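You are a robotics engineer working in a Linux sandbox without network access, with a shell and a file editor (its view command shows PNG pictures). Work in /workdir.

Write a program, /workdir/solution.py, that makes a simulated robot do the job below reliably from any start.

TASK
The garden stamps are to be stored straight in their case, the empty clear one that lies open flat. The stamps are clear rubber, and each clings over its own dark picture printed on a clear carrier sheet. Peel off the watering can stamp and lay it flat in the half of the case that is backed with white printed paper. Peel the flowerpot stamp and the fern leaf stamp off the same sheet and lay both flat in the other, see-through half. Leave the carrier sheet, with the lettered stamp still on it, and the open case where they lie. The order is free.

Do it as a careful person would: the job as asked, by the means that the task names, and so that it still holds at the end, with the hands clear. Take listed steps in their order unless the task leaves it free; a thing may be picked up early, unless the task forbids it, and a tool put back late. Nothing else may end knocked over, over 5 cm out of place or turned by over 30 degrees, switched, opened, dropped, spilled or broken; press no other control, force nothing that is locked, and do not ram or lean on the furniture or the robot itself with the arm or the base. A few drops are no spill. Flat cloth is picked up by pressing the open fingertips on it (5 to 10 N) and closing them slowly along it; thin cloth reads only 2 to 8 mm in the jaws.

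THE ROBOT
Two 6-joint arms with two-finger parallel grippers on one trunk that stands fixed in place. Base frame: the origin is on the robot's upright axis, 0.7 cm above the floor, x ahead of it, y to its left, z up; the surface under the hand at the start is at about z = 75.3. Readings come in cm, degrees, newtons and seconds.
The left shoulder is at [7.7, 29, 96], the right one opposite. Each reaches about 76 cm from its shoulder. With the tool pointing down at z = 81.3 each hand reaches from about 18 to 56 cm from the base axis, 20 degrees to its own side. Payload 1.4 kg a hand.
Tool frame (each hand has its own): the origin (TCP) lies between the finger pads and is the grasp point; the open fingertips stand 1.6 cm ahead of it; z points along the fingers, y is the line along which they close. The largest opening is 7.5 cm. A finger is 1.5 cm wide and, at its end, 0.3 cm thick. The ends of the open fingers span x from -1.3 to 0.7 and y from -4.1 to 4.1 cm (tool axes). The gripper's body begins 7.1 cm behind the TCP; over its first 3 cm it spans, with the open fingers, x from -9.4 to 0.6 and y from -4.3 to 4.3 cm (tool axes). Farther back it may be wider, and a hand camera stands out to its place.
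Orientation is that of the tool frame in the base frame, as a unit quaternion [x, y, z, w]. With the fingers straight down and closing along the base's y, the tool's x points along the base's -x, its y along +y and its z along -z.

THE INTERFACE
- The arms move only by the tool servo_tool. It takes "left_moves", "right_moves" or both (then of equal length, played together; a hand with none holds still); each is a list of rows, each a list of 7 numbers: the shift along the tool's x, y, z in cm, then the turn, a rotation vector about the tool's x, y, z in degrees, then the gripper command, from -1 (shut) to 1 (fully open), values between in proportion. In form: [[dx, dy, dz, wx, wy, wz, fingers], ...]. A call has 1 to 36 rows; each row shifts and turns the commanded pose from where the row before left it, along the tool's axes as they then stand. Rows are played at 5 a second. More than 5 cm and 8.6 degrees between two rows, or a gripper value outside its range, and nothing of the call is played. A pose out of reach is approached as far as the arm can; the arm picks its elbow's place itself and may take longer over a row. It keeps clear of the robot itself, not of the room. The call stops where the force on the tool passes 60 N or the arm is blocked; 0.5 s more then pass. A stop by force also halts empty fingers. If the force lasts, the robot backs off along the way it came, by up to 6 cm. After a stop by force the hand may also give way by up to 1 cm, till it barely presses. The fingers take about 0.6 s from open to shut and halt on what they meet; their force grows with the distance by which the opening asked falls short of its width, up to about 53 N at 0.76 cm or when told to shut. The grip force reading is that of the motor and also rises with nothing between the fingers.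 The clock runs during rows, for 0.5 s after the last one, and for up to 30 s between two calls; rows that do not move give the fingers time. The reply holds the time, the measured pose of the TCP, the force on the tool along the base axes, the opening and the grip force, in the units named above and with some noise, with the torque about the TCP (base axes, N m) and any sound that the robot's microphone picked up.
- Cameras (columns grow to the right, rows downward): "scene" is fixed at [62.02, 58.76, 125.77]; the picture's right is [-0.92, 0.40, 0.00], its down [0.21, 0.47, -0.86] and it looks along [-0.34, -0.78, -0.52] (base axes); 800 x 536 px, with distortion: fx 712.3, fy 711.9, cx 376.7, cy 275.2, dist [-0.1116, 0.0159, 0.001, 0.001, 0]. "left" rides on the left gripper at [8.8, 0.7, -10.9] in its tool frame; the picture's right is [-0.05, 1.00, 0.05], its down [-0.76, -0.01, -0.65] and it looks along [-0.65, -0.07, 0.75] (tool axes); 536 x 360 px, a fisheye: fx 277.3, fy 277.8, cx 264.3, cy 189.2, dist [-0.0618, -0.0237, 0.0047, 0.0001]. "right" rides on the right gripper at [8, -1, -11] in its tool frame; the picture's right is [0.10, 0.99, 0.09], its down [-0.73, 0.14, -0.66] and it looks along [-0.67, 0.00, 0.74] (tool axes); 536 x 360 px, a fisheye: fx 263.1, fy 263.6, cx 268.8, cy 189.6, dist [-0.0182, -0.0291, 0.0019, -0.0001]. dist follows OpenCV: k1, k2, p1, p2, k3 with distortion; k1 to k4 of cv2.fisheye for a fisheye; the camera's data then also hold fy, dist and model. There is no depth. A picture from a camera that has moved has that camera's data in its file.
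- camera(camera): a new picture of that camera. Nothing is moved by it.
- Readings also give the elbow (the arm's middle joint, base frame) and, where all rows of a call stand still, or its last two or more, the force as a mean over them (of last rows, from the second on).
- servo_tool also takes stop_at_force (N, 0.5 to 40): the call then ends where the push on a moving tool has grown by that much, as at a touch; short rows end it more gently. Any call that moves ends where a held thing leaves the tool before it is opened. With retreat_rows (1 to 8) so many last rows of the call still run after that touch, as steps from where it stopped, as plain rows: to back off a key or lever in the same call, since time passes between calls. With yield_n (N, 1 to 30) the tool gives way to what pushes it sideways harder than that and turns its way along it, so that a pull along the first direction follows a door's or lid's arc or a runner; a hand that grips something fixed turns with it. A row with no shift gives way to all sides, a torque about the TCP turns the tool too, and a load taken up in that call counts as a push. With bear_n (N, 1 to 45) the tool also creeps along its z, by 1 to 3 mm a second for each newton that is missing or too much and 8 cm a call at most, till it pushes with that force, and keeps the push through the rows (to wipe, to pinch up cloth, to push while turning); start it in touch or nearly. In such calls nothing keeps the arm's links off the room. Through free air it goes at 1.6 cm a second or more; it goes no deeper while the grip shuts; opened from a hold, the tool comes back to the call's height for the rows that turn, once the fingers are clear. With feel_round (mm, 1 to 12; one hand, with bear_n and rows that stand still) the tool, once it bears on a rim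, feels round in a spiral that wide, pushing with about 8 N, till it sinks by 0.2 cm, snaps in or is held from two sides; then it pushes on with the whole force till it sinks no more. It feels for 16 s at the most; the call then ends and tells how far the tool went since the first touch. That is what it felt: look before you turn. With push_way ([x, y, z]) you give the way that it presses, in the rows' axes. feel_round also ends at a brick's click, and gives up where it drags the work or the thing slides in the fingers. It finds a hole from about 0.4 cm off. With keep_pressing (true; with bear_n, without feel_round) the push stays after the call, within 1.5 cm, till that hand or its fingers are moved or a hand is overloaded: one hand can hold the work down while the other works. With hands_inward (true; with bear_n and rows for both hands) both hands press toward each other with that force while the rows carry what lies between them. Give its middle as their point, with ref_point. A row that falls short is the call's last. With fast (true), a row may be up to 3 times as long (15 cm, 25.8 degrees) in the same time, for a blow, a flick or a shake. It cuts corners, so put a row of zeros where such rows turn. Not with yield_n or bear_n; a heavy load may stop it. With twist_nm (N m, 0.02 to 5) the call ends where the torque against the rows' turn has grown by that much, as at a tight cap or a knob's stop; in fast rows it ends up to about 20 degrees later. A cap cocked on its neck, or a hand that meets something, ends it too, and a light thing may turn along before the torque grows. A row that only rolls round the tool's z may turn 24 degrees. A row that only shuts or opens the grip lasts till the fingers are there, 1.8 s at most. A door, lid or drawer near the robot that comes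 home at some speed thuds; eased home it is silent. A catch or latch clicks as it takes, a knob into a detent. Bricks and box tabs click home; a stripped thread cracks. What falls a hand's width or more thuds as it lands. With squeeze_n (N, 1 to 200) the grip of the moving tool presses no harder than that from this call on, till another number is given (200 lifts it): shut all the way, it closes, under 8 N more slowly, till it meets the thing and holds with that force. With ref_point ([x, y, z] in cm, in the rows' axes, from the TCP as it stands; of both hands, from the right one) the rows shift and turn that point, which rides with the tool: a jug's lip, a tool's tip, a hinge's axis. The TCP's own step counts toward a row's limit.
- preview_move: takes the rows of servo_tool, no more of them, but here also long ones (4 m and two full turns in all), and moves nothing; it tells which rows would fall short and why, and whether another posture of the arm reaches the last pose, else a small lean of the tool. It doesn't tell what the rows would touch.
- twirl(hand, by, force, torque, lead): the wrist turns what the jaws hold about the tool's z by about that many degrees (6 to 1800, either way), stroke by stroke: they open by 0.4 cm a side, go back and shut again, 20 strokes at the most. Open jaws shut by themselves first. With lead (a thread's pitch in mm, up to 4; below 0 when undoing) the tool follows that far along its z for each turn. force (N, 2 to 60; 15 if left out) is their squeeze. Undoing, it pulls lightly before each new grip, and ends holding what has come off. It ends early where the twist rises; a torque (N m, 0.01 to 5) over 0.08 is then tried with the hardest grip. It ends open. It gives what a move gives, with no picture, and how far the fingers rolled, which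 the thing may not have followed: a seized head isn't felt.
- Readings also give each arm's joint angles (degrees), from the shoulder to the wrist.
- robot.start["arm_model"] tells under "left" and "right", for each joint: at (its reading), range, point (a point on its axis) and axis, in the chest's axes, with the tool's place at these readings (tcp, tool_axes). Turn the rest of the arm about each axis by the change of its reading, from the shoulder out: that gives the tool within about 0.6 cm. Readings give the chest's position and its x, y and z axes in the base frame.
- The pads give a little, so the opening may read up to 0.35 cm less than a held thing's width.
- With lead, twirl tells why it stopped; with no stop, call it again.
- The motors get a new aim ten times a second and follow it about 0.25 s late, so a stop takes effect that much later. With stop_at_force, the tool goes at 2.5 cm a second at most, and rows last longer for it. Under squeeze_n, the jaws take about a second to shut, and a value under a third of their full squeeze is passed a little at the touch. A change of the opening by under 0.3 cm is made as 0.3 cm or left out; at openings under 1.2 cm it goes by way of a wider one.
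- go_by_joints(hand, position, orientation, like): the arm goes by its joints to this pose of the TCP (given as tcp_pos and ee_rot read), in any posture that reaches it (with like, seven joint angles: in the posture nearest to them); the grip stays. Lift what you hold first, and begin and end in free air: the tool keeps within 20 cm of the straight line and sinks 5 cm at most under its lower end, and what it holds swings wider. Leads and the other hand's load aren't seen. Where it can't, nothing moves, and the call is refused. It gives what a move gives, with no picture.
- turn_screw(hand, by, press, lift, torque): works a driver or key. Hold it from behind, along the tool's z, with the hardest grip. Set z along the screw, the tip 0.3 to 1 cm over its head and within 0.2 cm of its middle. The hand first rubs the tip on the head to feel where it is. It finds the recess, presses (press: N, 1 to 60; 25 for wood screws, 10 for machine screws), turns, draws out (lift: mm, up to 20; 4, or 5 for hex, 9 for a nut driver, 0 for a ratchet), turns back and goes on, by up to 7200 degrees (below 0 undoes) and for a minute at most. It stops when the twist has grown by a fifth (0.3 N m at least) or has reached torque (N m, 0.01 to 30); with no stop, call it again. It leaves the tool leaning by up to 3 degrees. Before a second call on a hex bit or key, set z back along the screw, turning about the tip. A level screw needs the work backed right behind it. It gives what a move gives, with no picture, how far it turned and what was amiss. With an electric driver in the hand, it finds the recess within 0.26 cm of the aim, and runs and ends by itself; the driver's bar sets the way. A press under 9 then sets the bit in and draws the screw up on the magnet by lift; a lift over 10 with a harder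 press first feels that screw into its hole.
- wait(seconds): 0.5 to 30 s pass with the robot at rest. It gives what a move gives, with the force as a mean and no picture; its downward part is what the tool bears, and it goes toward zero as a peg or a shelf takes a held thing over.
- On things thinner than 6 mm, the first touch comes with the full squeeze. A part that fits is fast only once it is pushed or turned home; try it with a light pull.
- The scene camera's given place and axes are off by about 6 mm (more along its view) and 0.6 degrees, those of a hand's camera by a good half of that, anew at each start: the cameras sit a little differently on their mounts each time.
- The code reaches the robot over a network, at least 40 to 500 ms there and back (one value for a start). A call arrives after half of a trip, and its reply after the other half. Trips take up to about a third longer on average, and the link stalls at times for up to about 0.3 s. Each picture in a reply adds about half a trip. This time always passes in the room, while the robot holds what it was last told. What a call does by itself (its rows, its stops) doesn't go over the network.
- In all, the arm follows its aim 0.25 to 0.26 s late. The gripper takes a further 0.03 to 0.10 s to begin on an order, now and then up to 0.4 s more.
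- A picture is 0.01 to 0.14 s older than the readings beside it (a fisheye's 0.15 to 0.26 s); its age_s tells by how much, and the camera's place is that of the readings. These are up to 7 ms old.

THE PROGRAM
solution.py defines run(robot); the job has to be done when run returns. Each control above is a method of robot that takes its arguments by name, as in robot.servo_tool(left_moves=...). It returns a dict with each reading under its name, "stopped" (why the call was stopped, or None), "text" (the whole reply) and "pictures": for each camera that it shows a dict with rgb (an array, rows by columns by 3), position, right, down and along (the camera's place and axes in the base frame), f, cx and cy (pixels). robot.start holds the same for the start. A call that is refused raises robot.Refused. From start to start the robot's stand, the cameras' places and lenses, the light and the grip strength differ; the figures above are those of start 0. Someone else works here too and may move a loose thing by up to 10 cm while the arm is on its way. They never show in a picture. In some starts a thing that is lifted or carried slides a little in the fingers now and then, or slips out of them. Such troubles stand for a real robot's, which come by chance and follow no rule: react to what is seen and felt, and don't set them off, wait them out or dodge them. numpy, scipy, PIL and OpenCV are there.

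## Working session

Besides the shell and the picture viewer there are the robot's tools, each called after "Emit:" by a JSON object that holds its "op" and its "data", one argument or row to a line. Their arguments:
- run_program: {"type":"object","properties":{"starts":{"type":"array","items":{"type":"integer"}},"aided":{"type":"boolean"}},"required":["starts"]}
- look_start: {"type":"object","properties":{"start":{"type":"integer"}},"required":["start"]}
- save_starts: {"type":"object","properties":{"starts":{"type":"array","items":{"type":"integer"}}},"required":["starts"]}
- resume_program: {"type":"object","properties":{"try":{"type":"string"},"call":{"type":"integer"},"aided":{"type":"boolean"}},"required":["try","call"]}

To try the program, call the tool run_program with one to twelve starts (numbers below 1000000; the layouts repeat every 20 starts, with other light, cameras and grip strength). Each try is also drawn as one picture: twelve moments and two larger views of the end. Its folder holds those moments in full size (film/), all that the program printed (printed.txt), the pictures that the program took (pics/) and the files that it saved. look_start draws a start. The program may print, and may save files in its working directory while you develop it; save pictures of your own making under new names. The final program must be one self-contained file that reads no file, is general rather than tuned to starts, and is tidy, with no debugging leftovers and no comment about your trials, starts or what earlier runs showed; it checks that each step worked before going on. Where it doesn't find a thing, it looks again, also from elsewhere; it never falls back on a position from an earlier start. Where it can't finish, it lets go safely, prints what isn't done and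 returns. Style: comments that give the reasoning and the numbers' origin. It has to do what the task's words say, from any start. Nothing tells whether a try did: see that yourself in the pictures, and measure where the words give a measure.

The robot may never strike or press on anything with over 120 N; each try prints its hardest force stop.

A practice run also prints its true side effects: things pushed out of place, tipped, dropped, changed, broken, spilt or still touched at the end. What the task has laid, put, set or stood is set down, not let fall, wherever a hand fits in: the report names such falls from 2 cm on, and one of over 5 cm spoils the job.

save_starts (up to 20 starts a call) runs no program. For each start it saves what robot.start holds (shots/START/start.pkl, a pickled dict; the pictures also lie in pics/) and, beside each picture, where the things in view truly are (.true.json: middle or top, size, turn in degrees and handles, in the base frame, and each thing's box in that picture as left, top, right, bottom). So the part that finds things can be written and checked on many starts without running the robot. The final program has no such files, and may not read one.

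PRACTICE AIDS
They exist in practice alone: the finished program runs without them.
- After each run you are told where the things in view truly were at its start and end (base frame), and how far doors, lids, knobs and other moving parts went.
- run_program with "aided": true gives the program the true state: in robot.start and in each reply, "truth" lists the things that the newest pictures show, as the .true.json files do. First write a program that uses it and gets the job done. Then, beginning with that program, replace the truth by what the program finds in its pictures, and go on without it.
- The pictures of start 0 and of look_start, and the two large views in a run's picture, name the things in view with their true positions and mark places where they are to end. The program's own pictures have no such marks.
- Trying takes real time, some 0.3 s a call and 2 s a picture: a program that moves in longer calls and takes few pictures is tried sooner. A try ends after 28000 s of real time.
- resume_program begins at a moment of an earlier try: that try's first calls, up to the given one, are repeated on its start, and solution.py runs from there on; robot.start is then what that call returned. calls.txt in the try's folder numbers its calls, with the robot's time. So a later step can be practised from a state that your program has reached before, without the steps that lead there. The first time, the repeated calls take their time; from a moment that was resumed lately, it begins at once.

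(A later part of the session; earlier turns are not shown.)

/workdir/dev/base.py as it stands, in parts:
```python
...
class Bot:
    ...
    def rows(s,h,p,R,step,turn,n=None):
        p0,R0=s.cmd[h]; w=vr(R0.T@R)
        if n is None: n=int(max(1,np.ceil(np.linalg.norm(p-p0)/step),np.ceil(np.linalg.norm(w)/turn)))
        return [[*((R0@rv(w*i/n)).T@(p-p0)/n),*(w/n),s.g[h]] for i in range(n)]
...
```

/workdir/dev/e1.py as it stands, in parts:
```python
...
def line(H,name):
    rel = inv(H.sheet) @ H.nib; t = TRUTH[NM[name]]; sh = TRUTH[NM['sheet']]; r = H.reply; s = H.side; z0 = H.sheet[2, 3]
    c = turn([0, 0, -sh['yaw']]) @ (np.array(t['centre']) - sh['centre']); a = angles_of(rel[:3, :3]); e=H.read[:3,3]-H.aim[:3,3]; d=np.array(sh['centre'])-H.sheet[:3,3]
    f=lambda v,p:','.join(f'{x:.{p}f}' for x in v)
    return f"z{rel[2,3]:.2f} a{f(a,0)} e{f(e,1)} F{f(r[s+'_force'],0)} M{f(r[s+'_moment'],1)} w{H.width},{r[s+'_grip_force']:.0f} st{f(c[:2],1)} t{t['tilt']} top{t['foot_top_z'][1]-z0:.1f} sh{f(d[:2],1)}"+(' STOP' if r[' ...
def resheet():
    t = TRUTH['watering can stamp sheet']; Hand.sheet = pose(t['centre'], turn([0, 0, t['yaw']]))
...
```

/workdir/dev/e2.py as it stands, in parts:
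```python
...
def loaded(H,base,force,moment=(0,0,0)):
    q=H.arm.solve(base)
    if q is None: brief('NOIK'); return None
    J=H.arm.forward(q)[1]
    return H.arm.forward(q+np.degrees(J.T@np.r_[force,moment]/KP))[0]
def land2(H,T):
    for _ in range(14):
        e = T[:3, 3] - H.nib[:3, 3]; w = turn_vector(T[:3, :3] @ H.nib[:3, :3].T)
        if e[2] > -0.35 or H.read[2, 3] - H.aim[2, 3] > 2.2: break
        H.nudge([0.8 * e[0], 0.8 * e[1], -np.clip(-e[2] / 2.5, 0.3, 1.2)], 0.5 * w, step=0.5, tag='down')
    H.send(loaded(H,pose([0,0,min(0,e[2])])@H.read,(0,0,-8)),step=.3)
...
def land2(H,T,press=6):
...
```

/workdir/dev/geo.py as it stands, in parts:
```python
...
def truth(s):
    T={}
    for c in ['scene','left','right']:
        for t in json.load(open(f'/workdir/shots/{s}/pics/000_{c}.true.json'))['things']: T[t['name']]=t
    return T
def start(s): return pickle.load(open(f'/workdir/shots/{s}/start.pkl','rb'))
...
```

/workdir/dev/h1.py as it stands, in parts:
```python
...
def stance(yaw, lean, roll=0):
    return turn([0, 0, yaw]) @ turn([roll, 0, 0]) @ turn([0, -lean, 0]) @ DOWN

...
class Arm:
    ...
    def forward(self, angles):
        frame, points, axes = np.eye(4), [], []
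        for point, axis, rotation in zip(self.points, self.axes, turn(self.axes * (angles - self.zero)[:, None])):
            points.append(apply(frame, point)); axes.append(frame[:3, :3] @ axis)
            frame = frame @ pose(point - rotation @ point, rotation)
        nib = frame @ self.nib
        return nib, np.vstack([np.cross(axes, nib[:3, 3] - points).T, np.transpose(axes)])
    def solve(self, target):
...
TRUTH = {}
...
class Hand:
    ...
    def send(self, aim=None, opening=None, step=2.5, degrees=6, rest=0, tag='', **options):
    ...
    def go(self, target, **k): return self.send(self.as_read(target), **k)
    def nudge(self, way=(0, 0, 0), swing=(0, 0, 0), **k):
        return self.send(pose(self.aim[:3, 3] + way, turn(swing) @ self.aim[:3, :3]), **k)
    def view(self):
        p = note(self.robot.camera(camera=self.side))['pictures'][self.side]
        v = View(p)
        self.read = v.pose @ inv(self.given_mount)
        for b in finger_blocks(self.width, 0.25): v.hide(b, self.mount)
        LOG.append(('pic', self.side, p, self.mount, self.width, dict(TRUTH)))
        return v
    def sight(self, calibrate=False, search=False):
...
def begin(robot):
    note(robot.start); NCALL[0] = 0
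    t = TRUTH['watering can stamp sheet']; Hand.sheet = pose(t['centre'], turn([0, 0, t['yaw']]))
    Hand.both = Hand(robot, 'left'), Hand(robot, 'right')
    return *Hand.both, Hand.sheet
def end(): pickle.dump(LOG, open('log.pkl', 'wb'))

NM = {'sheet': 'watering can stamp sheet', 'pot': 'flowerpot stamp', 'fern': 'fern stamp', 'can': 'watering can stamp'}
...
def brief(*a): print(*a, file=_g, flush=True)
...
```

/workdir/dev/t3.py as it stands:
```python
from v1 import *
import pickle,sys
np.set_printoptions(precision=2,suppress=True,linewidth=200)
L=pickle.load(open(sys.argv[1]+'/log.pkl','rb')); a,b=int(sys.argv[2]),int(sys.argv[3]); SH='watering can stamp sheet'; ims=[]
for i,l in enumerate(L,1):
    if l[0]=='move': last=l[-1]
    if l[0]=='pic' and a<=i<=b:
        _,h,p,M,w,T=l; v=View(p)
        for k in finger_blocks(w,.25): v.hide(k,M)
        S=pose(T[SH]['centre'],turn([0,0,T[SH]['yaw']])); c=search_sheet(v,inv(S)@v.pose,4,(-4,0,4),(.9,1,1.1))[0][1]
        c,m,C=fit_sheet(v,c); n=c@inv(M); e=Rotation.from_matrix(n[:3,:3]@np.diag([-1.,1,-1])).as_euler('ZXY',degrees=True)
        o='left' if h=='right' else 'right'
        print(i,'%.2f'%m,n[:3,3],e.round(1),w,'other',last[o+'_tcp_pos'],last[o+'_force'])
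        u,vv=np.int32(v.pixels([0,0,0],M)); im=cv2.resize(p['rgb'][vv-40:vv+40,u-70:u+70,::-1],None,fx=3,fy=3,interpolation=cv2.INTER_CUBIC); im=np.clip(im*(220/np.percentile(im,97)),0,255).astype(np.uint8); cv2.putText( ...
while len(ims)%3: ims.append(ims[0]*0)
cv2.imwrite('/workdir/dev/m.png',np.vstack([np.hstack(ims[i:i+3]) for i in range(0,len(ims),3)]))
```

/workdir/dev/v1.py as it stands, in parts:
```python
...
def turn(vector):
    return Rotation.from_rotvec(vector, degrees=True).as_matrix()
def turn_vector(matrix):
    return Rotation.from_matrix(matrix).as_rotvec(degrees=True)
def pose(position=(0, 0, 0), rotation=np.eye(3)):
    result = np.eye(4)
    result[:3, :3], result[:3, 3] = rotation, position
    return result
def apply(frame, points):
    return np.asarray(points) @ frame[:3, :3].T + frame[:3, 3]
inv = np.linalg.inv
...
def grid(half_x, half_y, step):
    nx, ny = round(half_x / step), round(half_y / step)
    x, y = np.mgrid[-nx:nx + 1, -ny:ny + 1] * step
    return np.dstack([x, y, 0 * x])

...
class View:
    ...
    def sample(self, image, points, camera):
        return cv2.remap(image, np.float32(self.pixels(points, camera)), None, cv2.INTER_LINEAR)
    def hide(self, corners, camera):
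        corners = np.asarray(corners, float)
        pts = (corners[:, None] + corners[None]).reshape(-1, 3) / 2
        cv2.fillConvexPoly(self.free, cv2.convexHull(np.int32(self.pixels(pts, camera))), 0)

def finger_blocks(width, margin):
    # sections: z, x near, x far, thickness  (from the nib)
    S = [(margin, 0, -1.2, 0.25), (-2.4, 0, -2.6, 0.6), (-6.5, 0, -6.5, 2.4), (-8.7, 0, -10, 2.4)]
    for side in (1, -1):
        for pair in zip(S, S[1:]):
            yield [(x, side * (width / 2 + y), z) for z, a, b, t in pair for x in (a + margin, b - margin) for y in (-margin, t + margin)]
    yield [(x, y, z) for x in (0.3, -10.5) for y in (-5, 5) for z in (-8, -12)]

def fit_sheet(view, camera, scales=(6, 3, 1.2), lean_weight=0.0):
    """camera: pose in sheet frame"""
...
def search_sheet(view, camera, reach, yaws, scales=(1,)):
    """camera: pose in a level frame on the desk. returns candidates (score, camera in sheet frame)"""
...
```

Emit:
{"op": "run_program", "data": {
  "starts": [0,8,7],
  "aided": true
}}

```text
start 0: the program ran to its end; ended at 294 s after 176 calls; force stops 0; side effects: none; picture: runs/014_start0/film.png
truly, at the start (base frame, cm): watering can stamp middle [56.4, 7.4, 75.7], turned 3.0 degrees; garden stamp case cover tray top [38.6, 8.5, 75.6], turned -87.0 degrees; flowerpot stamp middle [55.0, -3.5, 75.7], turned 3.0 degrees; garden stamp case base tray top [39.3, -6.4, 75.6], turned -87.0 degrees; fern stamp middle [59.1, -1.8, 75.7], turned 3.0 degrees; garden stamp case middle [39.3, -6.5, 75.7], turned -87.0 degrees; garden stamp case spine middle [38.9, 1.1, 75.4], turned to 90.0 degrees (shut 0.0, open 90.0); garden stamp case lid middle [38.6, 9.1, 75.6], turned to 90.0 degrees (shut 0.0, open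 90.0); garden stamp case sleeve middle [38.6, 8.7, 75.4], turned to -0.0 degrees (shut 0.0, open 5.0); watering can stamp sheet middle [56.9, 2.4, 75.5], turned 3.0 degrees; thank-you stamp middle [56.9, 3.0, 75.7], turned 3.0 degrees; cardstock sheet middle [60.8, 27.6, 75.4], its own corners [[51.8, 34.1, 75.4], [51.7, 21.4, 75.4], [69.8, 21.2, 75.4], [69.9, 33.9, 75.4]], 100% lying open; tea stamp case spine middle [75.8, -22.8, 76.7], turned to -0.0 degrees (shut 0.0, open 90.0); desk mat middle [74.2, 3.2, 75.4], turned -87.0 degrees; tea stamp case sleeve middle [76.1, -29.4, 77.4], turned to -0.0 degrees (shut 0.0, open 5.0); tea stamp case lid middle [76.2, -29.9, 77.2], turned to -0.0 degrees (shut 0.0, open 90.0)
truly, at the end (base frame, cm): watering can stamp middle [39.2, 12.3, 75.8], turned -1.0 degrees; garden stamp case cover tray top [38.6, 8.5, 75.6], turned -87.0 degrees; flowerpot stamp middle [37.0, -1.8, 75.8], turned 0.0 degrees; garden stamp case base tray top [39.3, -6.4, 75.6], turned -87.0 degrees; fern stamp middle [59.2, 1.2, 75.7], turned 0.0 degrees; garden stamp case lid middle [38.6, 9.1, 75.6], turned to 90.0 degrees (shut 0.0, open 90.0); garden stamp case sleeve middle [38.6, 8.7, 75.4], turned to -0.0 degrees (shut 0.0, open 5.0); garden stamp case spine middle [38.9, 1.1, 75.4], turned to 90.0 degrees (shut 0.0, open 90.0); garden stamp case middle [39.3, -6.5, 75.7], turned -87.0 degrees; thank-you stamp middle [57.2, 6.2, 75.7], turned 0.0 degrees; watering can stamp sheet middle [57.2, 5.6, 75.6], turned 0.0 degrees; cardstock sheet middle [60.9, 28.2, 75.4], its own corners [[51.9, 34.6, 75.4], [51.7, 21.9, 75.4], [69.8, 21.7, 75.4], [70.0, 34.4, 75.4]], 100% lying open; desk mat middle [74.5, 5.5, 75.4], turned -90.0 degrees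; cardstock sheet middle [60.6, 43.1, 75.4], its own corners [[51.1, 48.8, 75.4], [52.1, 36.1, 75.4], [70.1, 37.5, 75.4], [69.1, 50.2, 75.4]], 100% lying open; grid paper pad middle [69.0, -44.1, 75.7], turned -87.0 degrees
truly, parts that move: garden stamp case spine turns from 0 (shut) to 90 (open) degrees: 90 at the start, 90 to 90 on the way, 90 at the end; garden stamp case lid turns from 0 (shut) to 90 (open) degrees: 90 at the start, 90 to 90 on the way, 90 at the end; garden stamp case sleeve turns from 0 (shut) to 5 (open) degrees: -0 at the start, -0 to -0 on the way, -0 at the end; tea stamp case spine turns from 0 (shut) to 90 (open) degrees: -0 at the start, -0 to -0 on the way, -0 at the end; tea stamp case sleeve turns from 0 (shut) to 5 (open) degrees: -0 at the start, -0 to -0 on the way, -0 at the end; tea stamp case lid turns from 0 (shut) to 90 (open) degrees: -0 at the start, -0 to -0 on the way, -0 at the end

start 8: the program ran to its end; ended at 272 s after 146 calls; force stops 0; side effects: none; picture: runs/014_start8/film.png
truly, at the start (base frame, cm): watering can stamp middle [44.1, 6.1, 75.8], turned 1.0 degrees; garden stamp case cover tray top [26.4, 7.8, 75.8], turned -89.0 degrees; flowerpot stamp middle [42.4, -4.7, 75.8], turned 1.0 degrees; garden stamp case base tray top [26.6, -7.1, 75.8], turned -89.0 degrees; fern stamp middle [46.6, -3.3, 75.8], turned 1.0 degrees; garden stamp case lid middle [26.4, 8.4, 75.7], turned to 90.0 degrees (shut 0.0, open 90.0); garden stamp case sleeve middle [26.4, 7.9, 75.5], turned to -0.0 degrees (shut 0.0, open 5.0); garden stamp case middle [26.6, -7.3, 75.8], turned -89.0 degrees; garden stamp case spine middle [26.5, 0.4, 75.6], turned to 90.0 degrees (shut 0.0, open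 90.0); thank-you stamp middle [44.5, 1.7, 75.8], turned 1.0 degrees; watering can stamp sheet middle [44.5, 1.1, 75.7], turned 1.0 degrees; tea stamp case spine middle [62.6, -24.7, 76.8], turned to -0.0 degrees (shut 0.0, open 90.0); tea stamp case sleeve middle [62.7, -31.4, 77.5], turned to -0.0 degrees (shut 0.0, open 5.0); tea stamp case lid middle [62.7, -31.8, 77.3], turned to -0.0 degrees (shut 0.0, open 90.0); cardstock sheet middle [49.1, 26.2, 75.5], its own corners [[40.3, 32.9, 75.5], [39.8, 20.2, 75.5], [57.9, 19.5, 75.5], [58.4, 32.1, 75.5]], 100% lying open; tea stamp case middle [62.7, -31.5, 76.4], turned -89.0 degrees
truly, at the end (base frame, cm): watering can stamp middle [26.9, 7.1, 75.9], turned 3.0 degrees; garden stamp case cover tray top [26.4, 7.8, 75.8], turned -89.0 degrees; flowerpot stamp middle [42.4, -5.2, 75.9], turned 1.0 degrees; garden stamp case base tray top [26.6, -7.1, 75.8], turned -89.0 degrees; fern stamp middle [46.6, -3.7, 75.9], turned 1.0 degrees; garden stamp case lid middle [26.4, 8.4, 75.7], turned to 90.0 degrees (shut 0.0, open 90.0); garden stamp case sleeve middle [26.4, 7.9, 75.5], turned to -0.0 degrees (shut 0.0, open 5.0); garden stamp case spine middle [26.5, 0.4, 75.6], turned to 90.0 degrees (shut 0.0, open 90.0); garden stamp case middle [26.6, -7.3, 75.8], turned -89.0 degrees; thank-you stamp middle [44.4, 1.3, 75.9], turned 1.0 degrees; watering can stamp sheet middle [44.5, 0.7, 75.7], turned 1.0 degrees; cardstock sheet middle [49.1, 26.2, 75.5], its own corners [[40.3, 32.9, 75.5], [39.8, 20.2, 75.5], [57.9, 19.5, 75.5], [58.4, 32.1, 75.5]], 100% lying open; grid paper pad middle [55.1, -45.8, 75.9], turned -89.0 degrees; tea stamp case spine middle [62.6, -24.7, 76.8], turned to -0.0 degrees (shut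 0.0, open 90.0); tea stamp case sleeve middle [62.7, -31.4, 77.5], turned to -0.0 degrees (shut 0.0, open 5.0); tea stamp case lid middle [62.7, -31.8, 77.3], turned to -0.0 degrees (shut 0.0, open 90.0)
truly, parts that move: garden stamp case lid turns from 0 (shut) to 90 (open) degrees: 90 at the start, 90 to 90 on the way, 90 at the end; garden stamp case sleeve turns from 0 (shut) to 5 (open) degrees: -0 at the start, -0 to -0 on the way, -0 at the end; garden stamp case spine turns from 0 (shut) to 90 (open) degrees: 90 at the start, 90 to 90 on the way, 90 at the end; tea stamp case spine turns from 0 (shut) to 90 (open) degrees: -0 at the start, -0 to -0 on the way, -0 at the end; tea stamp case sleeve turns from 0 (shut) to 5 (open) degrees: -0 at the start, -0 to -0 on the way, -0 at the end; tea stamp case lid turns from 0 (shut) to 90 (open) degrees: -0 at the start, -0 to -0 on the way, -0 at the end; butterfly stamp case spine turns from 0 (shut) to 90 (open) degrees: 0 at the start, 0 to 0 on the way, 0 at the end; snowflake stamp case spine turns from 0 (shut) to 90 (open) degrees: 0 at the start, 0 to 0 on the way, 0 at the end

start 7: the program ran to its end; ended at 256 s after 162 calls; force stops 0; side effects: none; picture: runs/014_start7/film.png
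truly, at the start (base frame, cm): watering can stamp middle [50.1, -3.1, 77.3], turned 0.0 degrees; garden stamp case cover tray top [32.4, -1.3, 77.2], turned -90.0 degrees; flowerpot stamp middle [48.3, -13.9, 77.3], turned 0.0 degrees; garden stamp case base tray top [32.5, -16.2, 77.2], turned -90.0 degrees; fern stamp middle [52.5, -12.5, 77.3], turned 0.0 degrees; garden stamp case lid middle [32.4, -0.7, 77.2], turned to 90.0 degrees (shut 0.0, open 90.0); garden stamp case sleeve middle [32.4, -1.2, 77.0], turned to -0.0 degrees (shut 0.0, open 5.0); garden stamp case spine middle [32.5, -8.7, 77.1], turned to 90.0 degrees (shut 0.0, open 90.0); garden stamp case middle [32.5, -16.3, 77.3], turned -90.0 degrees; thank-you stamp middle [50.5, -7.5, 77.3], turned 0.0 degrees; watering can stamp sheet middle [50.5, -8.1, 77.2], turned 0.0 degrees; cardstock sheet middle [55.3, 16.9, 77.0], its own corners [[46.6, 23.7, 77.0], [46.0, 11.0, 77.0], [64.1, 10.2, 77.0], [64.7, 22.8, 77.0]], 100% lying open; cardstock sheet middle [55.7, 32.4, 77.0], its own corners [[46.4, 38.4, 77.0], [46.9, 25.7, 77.0], [65.0, 26.5, 77.0], [64.5, 39.1, 77.0]], 100% lying open
truly, at the end (base frame, cm): watering can stamp middle [32.5, -1.1, 77.4], turned 9.0 degrees; garden stamp case cover tray top [32.4, -1.3, 77.2], turned -90.0 degrees; flowerpot stamp middle [30.2, -15.8, 77.4], turned 1.0 degrees; garden stamp case base tray top [32.5, -16.2, 77.2], turned -90.0 degrees; fern stamp middle [52.5, -12.5, 77.3], turned 0.0 degrees; garden stamp case lid middle [32.4, -0.7, 77.2], turned to 90.0 degrees (shut 0.0, open 90.0); garden stamp case sleeve middle [32.4, -1.2, 77.0], turned to -0.0 degrees (shut 0.0, open 5.0); garden stamp case spine middle [32.4, -8.7, 77.1],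 turned to 90.0 degrees (shut 0.0, open 90.0); garden stamp case middle [32.5, -16.3, 77.3], turned -90.0 degrees; thank-you stamp middle [50.5, -7.6, 77.3], turned 0.0 degrees; watering can stamp sheet middle [50.5, -8.2, 77.2], turned 0.0 degrees; cardstock sheet middle [55.3, 16.9, 77.0], its own corners [[46.6, 23.7, 77.0], [46.0, 11.0, 77.0], [64.1, 10.2, 77.0], [64.7, 22.8, 77.0]], 100% lying open; desk mat middle [67.8, -8.1, 77.0], turned -90.0 degrees; tea stamp case spine middle [68.4, -34.0, 78.3], turned to -0.0 degrees (shut 0.0, open 90.0); tea stamp case sleeve middle [68.4, -40.7, 79.0], turned to -0.0 degrees (shut 0.0, open 5.0); tea stamp case lid middle [68.4, -41.2, 78.8], turned to -0.0 degrees (shut 0.0, open 90.0)
truly, parts that move: garden stamp case lid turns from 0 (shut) to 90 (open) degrees: 90 at the start, 90 to 90 on the way, 90 at the end; garden stamp case sleeve turns from 0 (shut) to 5 (open) degrees: -0 at the start, -0 to -0 on the way, -0 at the end; garden stamp case spine turns from 0 (shut) to 90 (open) degrees: 90 at the start, 90 to 90 on the way, 90 at the end; tea stamp case spine turns from 0 (shut) to 90 (open) degrees: -0 at the start, -0 to -0 on the way, -0 at the end; tea stamp case sleeve turns from 0 (shut) to 5 (open) degrees: -0 at the start, -0 to -0 on the way, -0 at the end; tea stamp case lid turns from 0 (shut) to 90 (open) degrees: -0 at the start, -0 to -0 on the way, -0 at the end; butterfly stamp case spine turns from 0 (shut) to 90 (open) degrees: 0 at the start, 0 to 0 on the way, 0 at the end; leaf stamp case spine turns from 0 (shut) to 90 (open) degrees: 0 at the start, 0 to 0 on the way, 0 at the end
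```

```bash
cd /workdir && cat runs/014_start{0,8,7}/brief.txt | sed 's/ e[-0-9.,]* / /; s/ M[-0-9.,]* / /'
```

```text
k 0
land [0.18 0.02]
== fern diag w3.7  close z0.15 a25,39,0 F2,2,6 w3.7,0 st2.0,-4.3 t0 top0.4 sh0.1,-0.1
land [-0.14  0.08]
== fern outer w3.38  close z-0.08 a0,38,-0 F1,0,5 w3.38,0 st2.0,-4.4 t0 top0.3 sh0.3,0.2
land [-0.12 -0.06]
== fern chisel w3.45  close z-0.18 a0,38,3 F-0,-1,8 w3.45,4 st2.0,-4.3 t0 top0.3 sh0.8,-0.1
land [ 0.26 -0.01]
== fern cloth w2.81  close z0.15 a0,38,0 F-3,-3,6 w2.81,3 st2.0,-4.4 t0 top0.3 sh0.2,0.1
land [-0.27 -0.08]
== fern heavy w5.45 333333 5 z-0.57 a-0,38,-0 F-6,-5,13 w5.45,46 st2.1,-4.3 t0 top0.3 sh0.1,0.2
land [-0.18  0.01]
== fern outerfar w3.36  close z-0.09 a0,37,-0 F-3,-2,6 w3.36,0 st2.1,-4.4 t0 top0.3 sh-1.3,-0.4
land [-0.15 -0.07]
== pot sq25 w3.01 334 2 z0.16 a-0,31,0 F-0,1,0 w2.07,2 st-2.1,-5.4 t5 top1.4 sh-0.1,-0.3 STOP
LIFT z2.73 a-0,30,-1 F-5,-4,-2 w2.07,3 st-2.6,-5.7 t6 top3.9 sh-0.1,-0.3
CARRY 1 w2.07,2 st-19.7,-7.5 t21 top2.4 sh-0.1,-0.3
land [0.07 0.  ]
== can sq25 w3.33 352 2 z0.37 a1,35,-1 F0,0,1 w2.3,2 st0.6,4.8 t12 top2.2 sh0.1,0.1 STOP
LIFT z2.86 a1,33,-0 F4,-1,-4 w2.35,2 st-0.3,5.1 t31 top4.7 sh0.1,0.1
CARRY -0.0 w2.35,1 st-17.6,6.8 t29 top3.5 sh0.1,0.1
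k 1
land [-0.21 -0.01]
== fern outer w3.42  close z-0.56 a0,38,1 F0,1,4 w3.42,0 st2.0,-4.4 t0 top0.3 sh0.0,0.0
land [-0.37  0.26]
== fern chisel w3.46  close z-0.77 a0,37,2 F2,1,8 w3.46,2 st2.0,-4.4 t0 top0.3 sh0.0,0.1
land [-0.06  0.28]
== fern outerfar w3.39  close z-0.30 a0,37,0 F-0,1,6 w3.39,1 st2.0,-4.3 t0 top0.3 sh0.0,-0.3
land [-0.39 -0.13]
== fern cloth w2.8  close z-0.72 a0,37,1 F0,0,6 w2.8,0 st2.0,-4.3 t0 top0.3 sh0.0,-0.1
land [-0.24 -0.01]
== fern diag w3.79  close z-0.65 a24,37,0 F0,0,5 w3.79,5 st2.0,-4.3 t0 top0.3 sh0.0,0.1
land [-0.58  0.22]
== fern heavy w4.68  close z-0.93 a-0,36,1 F-1,-0,12 w4.68,4 st2.0,-4.3 t0 top0.3 sh0.0,0.0
land [-0.12  0.1 ]
== pot sq15 w2.18  close z-0.77 a0,27,0 F-0,0,5 w2.18,1 st-2.2,-5.8 t0 top0.3 sh0.0,-0.2
land [-0.29  0.17]
== can sq15 w3.3 342 2 z0.20 a0,35,-1 F-0,0,-0 w2.44,1 st0.3,4.8 t14 top2.2 sh0.0,0.0 STOP
LIFT z3.26 a1,34,1 F-0,1,-3 w2.44,1 st-0.4,5.2 t24 top5.1 sh0.0,0.0
CARRY ,0.0 w2.44,1 st-17.3,6.9 t25 top3.3 sh0.0,0.0
k 2
land [-0.1   0.01]
== fern cloth w2.84  close z0.14 a0,38,0 F-1,-1,7 w2.84,3 st2.1,-4.3 t0 top0.3 sh0.0,0.0
land [-0.05  0.09]
== fern chisel w3.6 3 0 z-0.16 a1,45,4 F1,-0,11 w3.51,4 st2.1,-4.4 t0 top0.3 sh0.0,0.0
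land [-0.26  0.03]
== fern heavy w5.45 333333 5 z-0.30 a0,38,0 F-3,-1,13 w5.45,52 st2.0,-4.4 t0 top0.3 sh0.0,0.1
land [-0.    0.07]
== fern outerfar w3.36  close z0.07 a-0,39,0 F1,0,4 w3.36,0 st2.0,-4.4 t0 top0.3 sh-0.1,0.0
land [-0.09  0.06]
== fern diag w3.65  close z0.20 a25,38,0 F1,0,5 w3.65,0 st2.1,-4.4 t0 top0.3 sh-0.1,0.1
land [0.18 0.08]
== fern outer w3.45  close z0.14 a-0,38,0 F-2,-0,6 w3.45,0 st2.1,-4.3 t0 top0.3 sh0.1,0.0
land [-0.05  0.07]
== pot sq35 w3.02 304 2 z0.03 a0,32,1 F-0,-0,0 w2.2,2 st-2.0,-5.9 t5 top1.4 sh-0.1,0.1 STOP
LIFT z3.04 a-0,31,0 F0,1,-2 w2.2,2 st-2.5,-6.1 t5 top4.3 sh-0.1,0.1
CARRY 0.1 w2.2,2 st-19.8,-7.9 t21 top2.5 sh-0.1,0.1
land [ 0.03 -0.17]
== can sq35 w3.33 348 2 z0.37 a1,35,-1 F1,1,1 w2.46,3 st0.0,5.3 t6 top1.8 sh0.1,-0.2 STOP
LIFT z2.95 a1,34,1 F2,-4,-3 w2.44,2 st-0.5,5.6 t39 top4.6 sh0.1,-0.2
CARRY 0.0 w2.44,2 st-17.6,7.4 t25 top3.3 sh0.1,-0.2
```

```bash
cd /workdir && grep -h calib runs/014_start{0,8,7}/say.txt | tr '\n' ' '; python3 dev/t3.py runs/014_start7 12 125 | cut -c1-70
```

```text
calib [ 0.22  0.43 -0.35] 0.14 calib [ 0.7  -0.04 -0.45] 0.151 calib [-0.52  0.22  0.54] 0.061 calib [ 0.81 -0.05 -1.01] 0.124 calib [ 0.15  0.03 -0.16] 0.192 calib [ 0.07 -0.14 -0.65] 0.095 21 0.62 [ 1.92 -4.39  0.33] [ -0.   -0.  -37.8] 2.84 other [36.6, 24.4
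25 0.84 [ 1.83 -5.07  3.2 ] [  0.4   2.3 -37.7] 5.25 other [36.6, 24.4
47 0.18 [  4.52 -12.69  -0.87] [  6.1   1.2 -42. ] 3.51 other [36.6, 2
51 0.85 [ 2.05 -4.88  3.29] [ -0.1  -0.  -37.7] 6.79 other [36.6, 24.4
68 0.57 [ 2.08 -4.44  0.05] [ -0.    0.2 -38.7] 5.45 other [36.6, 24.4
72 0.85 [ 2.41 -4.14  3.12] [  0.5   0.1 -37.9] 5.77 other [36.6, 24.4
84 0.57 [ 3.33 -4.35  0.18] [ -0.5   0.3 -39.1] 3.36 other [36.6, 24.4
88 0.86 [ 1.63 -4.59  2.98] [ 23.5  -0.7 -37.7] 6.15 other [36.6, 24.4
99 0.81 [ 2.02 -4.51  0.37] [ 24.3  -0.1 -38.5] 3.65 other [36.58, 24.
103 0.83 [ 0.98 -4.83  2.67] [  0.1   0.2 -36.7] 5.74 other [36.58, 24
115 0.62 [ 1.18 -4.21  0.33] [ -0.1   0.4 -38.2] 3.45 other [36.58, 24
119 0.87 [-3.21 -5.71  2.79] [  0.5  -0.7 -27.2] 4.44 other [36.58, 24
```

View /workdir/dev/m.png

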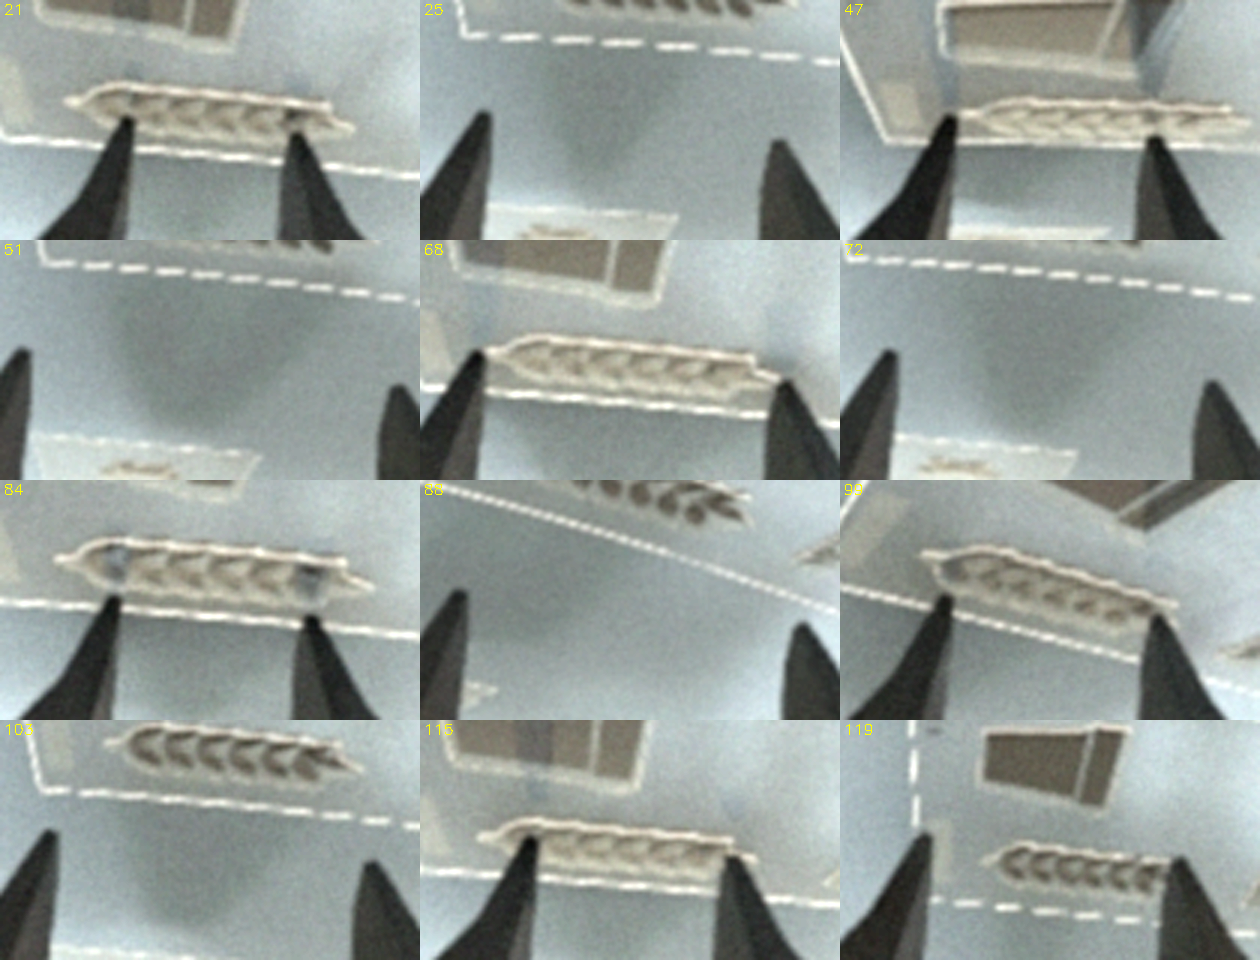

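```bash
cd /workdir
cat > dev/t6.py <<'E'
import pickle,numpy as np,os,sys
sys.path.insert(0,'/workdir/dev'); from geo import truth,start,SH
os.chdir('/tmp'); exec(open('/workdir/dev/v1.py').read()+open('/workdir/dev/h1.py').read())
def ok(A,T):
    for q6 in (0,100,-100):
        q=np.array([30.,60,50,40,90,q6]); w=np.array([1,1,1,20,20,20])
        for _ in range(25):
            n,J=A.forward(q); e=w*np.r_[T[:3,3]-n[:3,3],np.radians(turn_vector(T[:3,:3]@n[:3,:3].T))]
            if np.linalg.norm(e)<.05: return q[2]>22
            j=J*w[:,None]; s=np.degrees(np.linalg.solve(j.T@j+.2*np.eye(6),j.T@e)); q=np.clip(q+s*min(1,30/abs(s).max()),np.maximum(A.low,[-200,-200,18,-200,-200,-200]),A.high)
    return False
if __name__=='__main__':
  print([(s,truth(s)['fern stamp']['centre'][:2]) for s in sorted(range(20),key=lambda s:truth(s)['fern stamp']['centre'][0])])
  Y=range(-180,180,15); rows={}
  for s in (2,0):
    t=truth(s); S=pose(t[SH]['centre'],turn([0,0,t[SH]['yaw']])); A=Arm(start(s),'right')
    for lean in (-80,-60,-47,-30,-15,0,10,20,30,40,48):
        rows[lean]=rows.get(lean,'%4d'%lean)+'  '+''.join('#' if ok(A,S@pose([2.05,-4.43,0],stance(y,lean))) else '|' if y%90==0 else '.' for y in Y)
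  print('\n'.join(rows.values()))
E
python3 dev/t6.py
```

```text
[(5, [45.9, -9.2]), (8, [46.6, -3.3]), (15, [49.1, -9.3]), (3, [50.8, -9.7]), (19, [50.8, -6.7]), (1, [51.4, -0.5]), (11, [51.6, -3.9]), (18, [51.6, -6.6]), (7, [52.5, -12.5]), (13, [54.4, -7.2]), (14, [56.5, -4.4]), (12, [58.6, -8.3]), (0, [59.1, -1.8]), (10, [59.3, 2.2]), (16, [59.7, 0.4]), (6, [60.5, -10.8]), (9, [61.7, 3.5]), (4, [63.4, 0.9]), (17, [64.3, -4.2]), (2, [65.2, -0.9])]
 -80  |.....|.....|.....|.....  |.....|.....|.....|.....
 -60  |.....|.....|.....|.....  |.....|.....|.....|.....
 -47  |.....|.....|.....|.....  |.....|.....|.....|...#.
 -30  |.....|.....|.....|.....  |.....|.....|.....|...#.
 -15  |.....|.....|.....|.....  |.....|.....|.....|.....
   0  |.....|.....|.....|.....  |.....|.....|.....|.....
  10  |.....|.....|.....|.....  |.....|.....|.....|.....
  20  |.....|.....|.....|.....  |.....|.....|.....|.....
  30  |.....|.....|.....|.....  |.....|.....#####.|.....
  40  |.....|.....|#....|.....  |.....|...########|.....
  48  |.....|....#####..|.....  |.....|...########|.....
```

```bash
cd /workdir/dev && cat > t7.py <<'E'
from v1 import *
import pickle,glob
SH='watering can stamp sheet'; acc=0; W=0
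g=grid(1.6,3.3,.0125)+[2.05,-4.43,.2]
for f in ('010_start5','010_start8','011_start8','011_start5','009_start8','008_start8','007_start8'):
  for l in pickle.load(open(f'../runs/{f}/log.pkl','rb')):
    if l[0]!='pic': continue
    _,h,p,M,w,T=l; v=View(p); S=pose(T[SH]['centre'],turn([0,0,T[SH]['yaw']]))
    c=apply(inv(S),T['fern stamp']['centre'])
    if np.linalg.norm(c-[2.05,-4.4,.15])>.3 or np.linalg.norm((inv(S)@v.pose)[:3,3]-[2,-4.4,0])>22: continue
    for k in finger_blocks(w,.25): v.hide(k,M)
    c=search_sheet(v,inv(S)@v.pose,4,(-4,0,4),(.9,1,1.1))[0][1]; c,m,C=fit_sheet(v,c)
    if m<.85: continue
    k=v.sample(np.float32(v.free),g,c); im=v.sample(v.grey,g,c)
    if k.mean()>.5: acc=acc+im*k/np.median(im[k>.9]); W=W+k
im=cv2.cvtColor(np.uint8(np.clip((acc/W-.7)*420,0,255)),8)
for y in range(-3,4): cv2.line(im,(264+80*y,0),(264+80*y,300),(0,0,255),1)
for x in (-1,0,1): cv2.line(im,(0,128+80*x),(600,128+80*x),(0,0,255),1)
cv2.imwrite('m.png',cv2.resize(im,None,fx=1.5,fy=1.5)); print(W.max())
E
python3 t7.py
```

```text
38.0
```

View /workdir/dev/m.png

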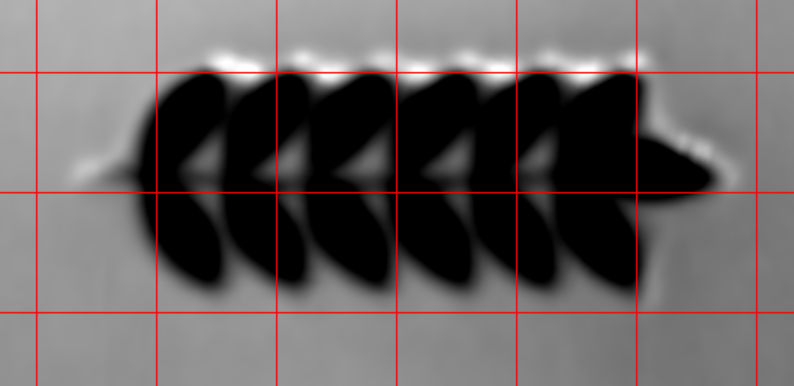

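```bash
cd /workdir
cat >> dev/e2.py <<'E'
def setup2(robot):
    L,R,S=begin(robot)
    R.go(pose([32,-28,92],stance(0,0)))
    x=min(3,48-S[0,3]); T=S@pose([x,0,(11-x)*.85],stance(0,15))
    L.go(T,rest=2); L.sight(calibrate=True)
    L.go(pose([36,25,88],stance(0,10)))
    R.go(T,rest=2); R.sight(calibrate=True)
    return L,R,S
def tri4(H,name,lab,x,y,yaw,lean,w,sq,press,mode,n=6):
    resheet(); T=H.sheet@pose([x,y,0],stance(yaw,lean)); op=w+1.3
    H.go(pose([0,0,3.5])@T,opening=op,rest=2,squeeze_n=200); H.sight(search=True)
    land2(H,T,press); base=H.read.copy(); ax=base[:3,1]; o=w+.5; G=lambda:H.reply[H.side+'_grip_force']; tops=''
    while o>w-.6:
        o-=.32; H.send(opening=o,rest=1); tops+=f'{H.width}/{G():.0f} '
        if H.width-o>.12: break
    w=H.width; out=[line(H,name)]
    if H.width-o>.12:
        H.send(opening=w-.8,rest=3,squeeze_n=sq); tops+=f'> {H.width}/{G():.0f} '; out.append(line(H,name))
        for i in range(n):
            if H.width<w-.5: break
            if mode=='rock': H.send(loaded(H,pose(base[:3,3],turn(-ax*7*(1-i%2))@base[:3,:3]),(0,0,-press)),step=.4,degrees=1.5)
            elif H.read[2,3]-base[2,3]>1.2: break
            elif mode=='slow': H.send(loaded(H,H.read,(0,0,1+.7*i)),step=.3 if i else .6)
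            elif mode=='quick': H.send(loaded(H,H.read,(0,0,6*i)),step=4.5 if i else .6,degrees=8)
            out.append(f'{i} '+line(H,name)); tops+=out[-1].split('top')[1][2]
    brief('==',name,lab,tops,out[-1]); H.view()
    t=TRUTH[NM[name]]; ok=t['foot_top_z'][1]-t['foot_top_z'][0]>.9
    if ok:
        H.send(pose([0,0,4])@H.read,step=.4); H.view()
        H.go(pose(apply(H.sheet,[-18+x,1.3*y,1.5]),stance(0,10))); brief('CARRY',line(H,name)[-45:])
        H.send(opening=7.5,rest=3); H.nudge([0,0,3]); return True
    H.send(pose([0,0,.3])@base,opening=op,rest=2); H.go(pose([0,0,3])@T)
E
cat dev/v1.py dev/h1.py dev/e1.py dev/e2.py > solution.py; cat >> solution.py <<'E'
def run(robot):
    L,R,S=setup2(robot); k={56:0,44:1}.get(int(S[0,3]),2); brief('k',k)
    F={'a':('diag',1.95,-4.43,18,38,4.5,20,11,'rock'),'b':('mixed',1.7,-4.7,9,38,4.9,20,11,'rock'),'g':('quick',2.08,-4.4,0,38,5.45,200,11,'quick',2),
       'h':('slow',2.08,-4.4,0,38,5.45,200,11,'slow',8),'i':('slow12',2.08,-4.4,0,38,5.45,12,8,'slow',8)}
    for c in ['abhgi','bahig','hgiba'][k]:
        if tri4(R,'fern',*F[c]): break
    end()
E
```

```text
(no output)
```

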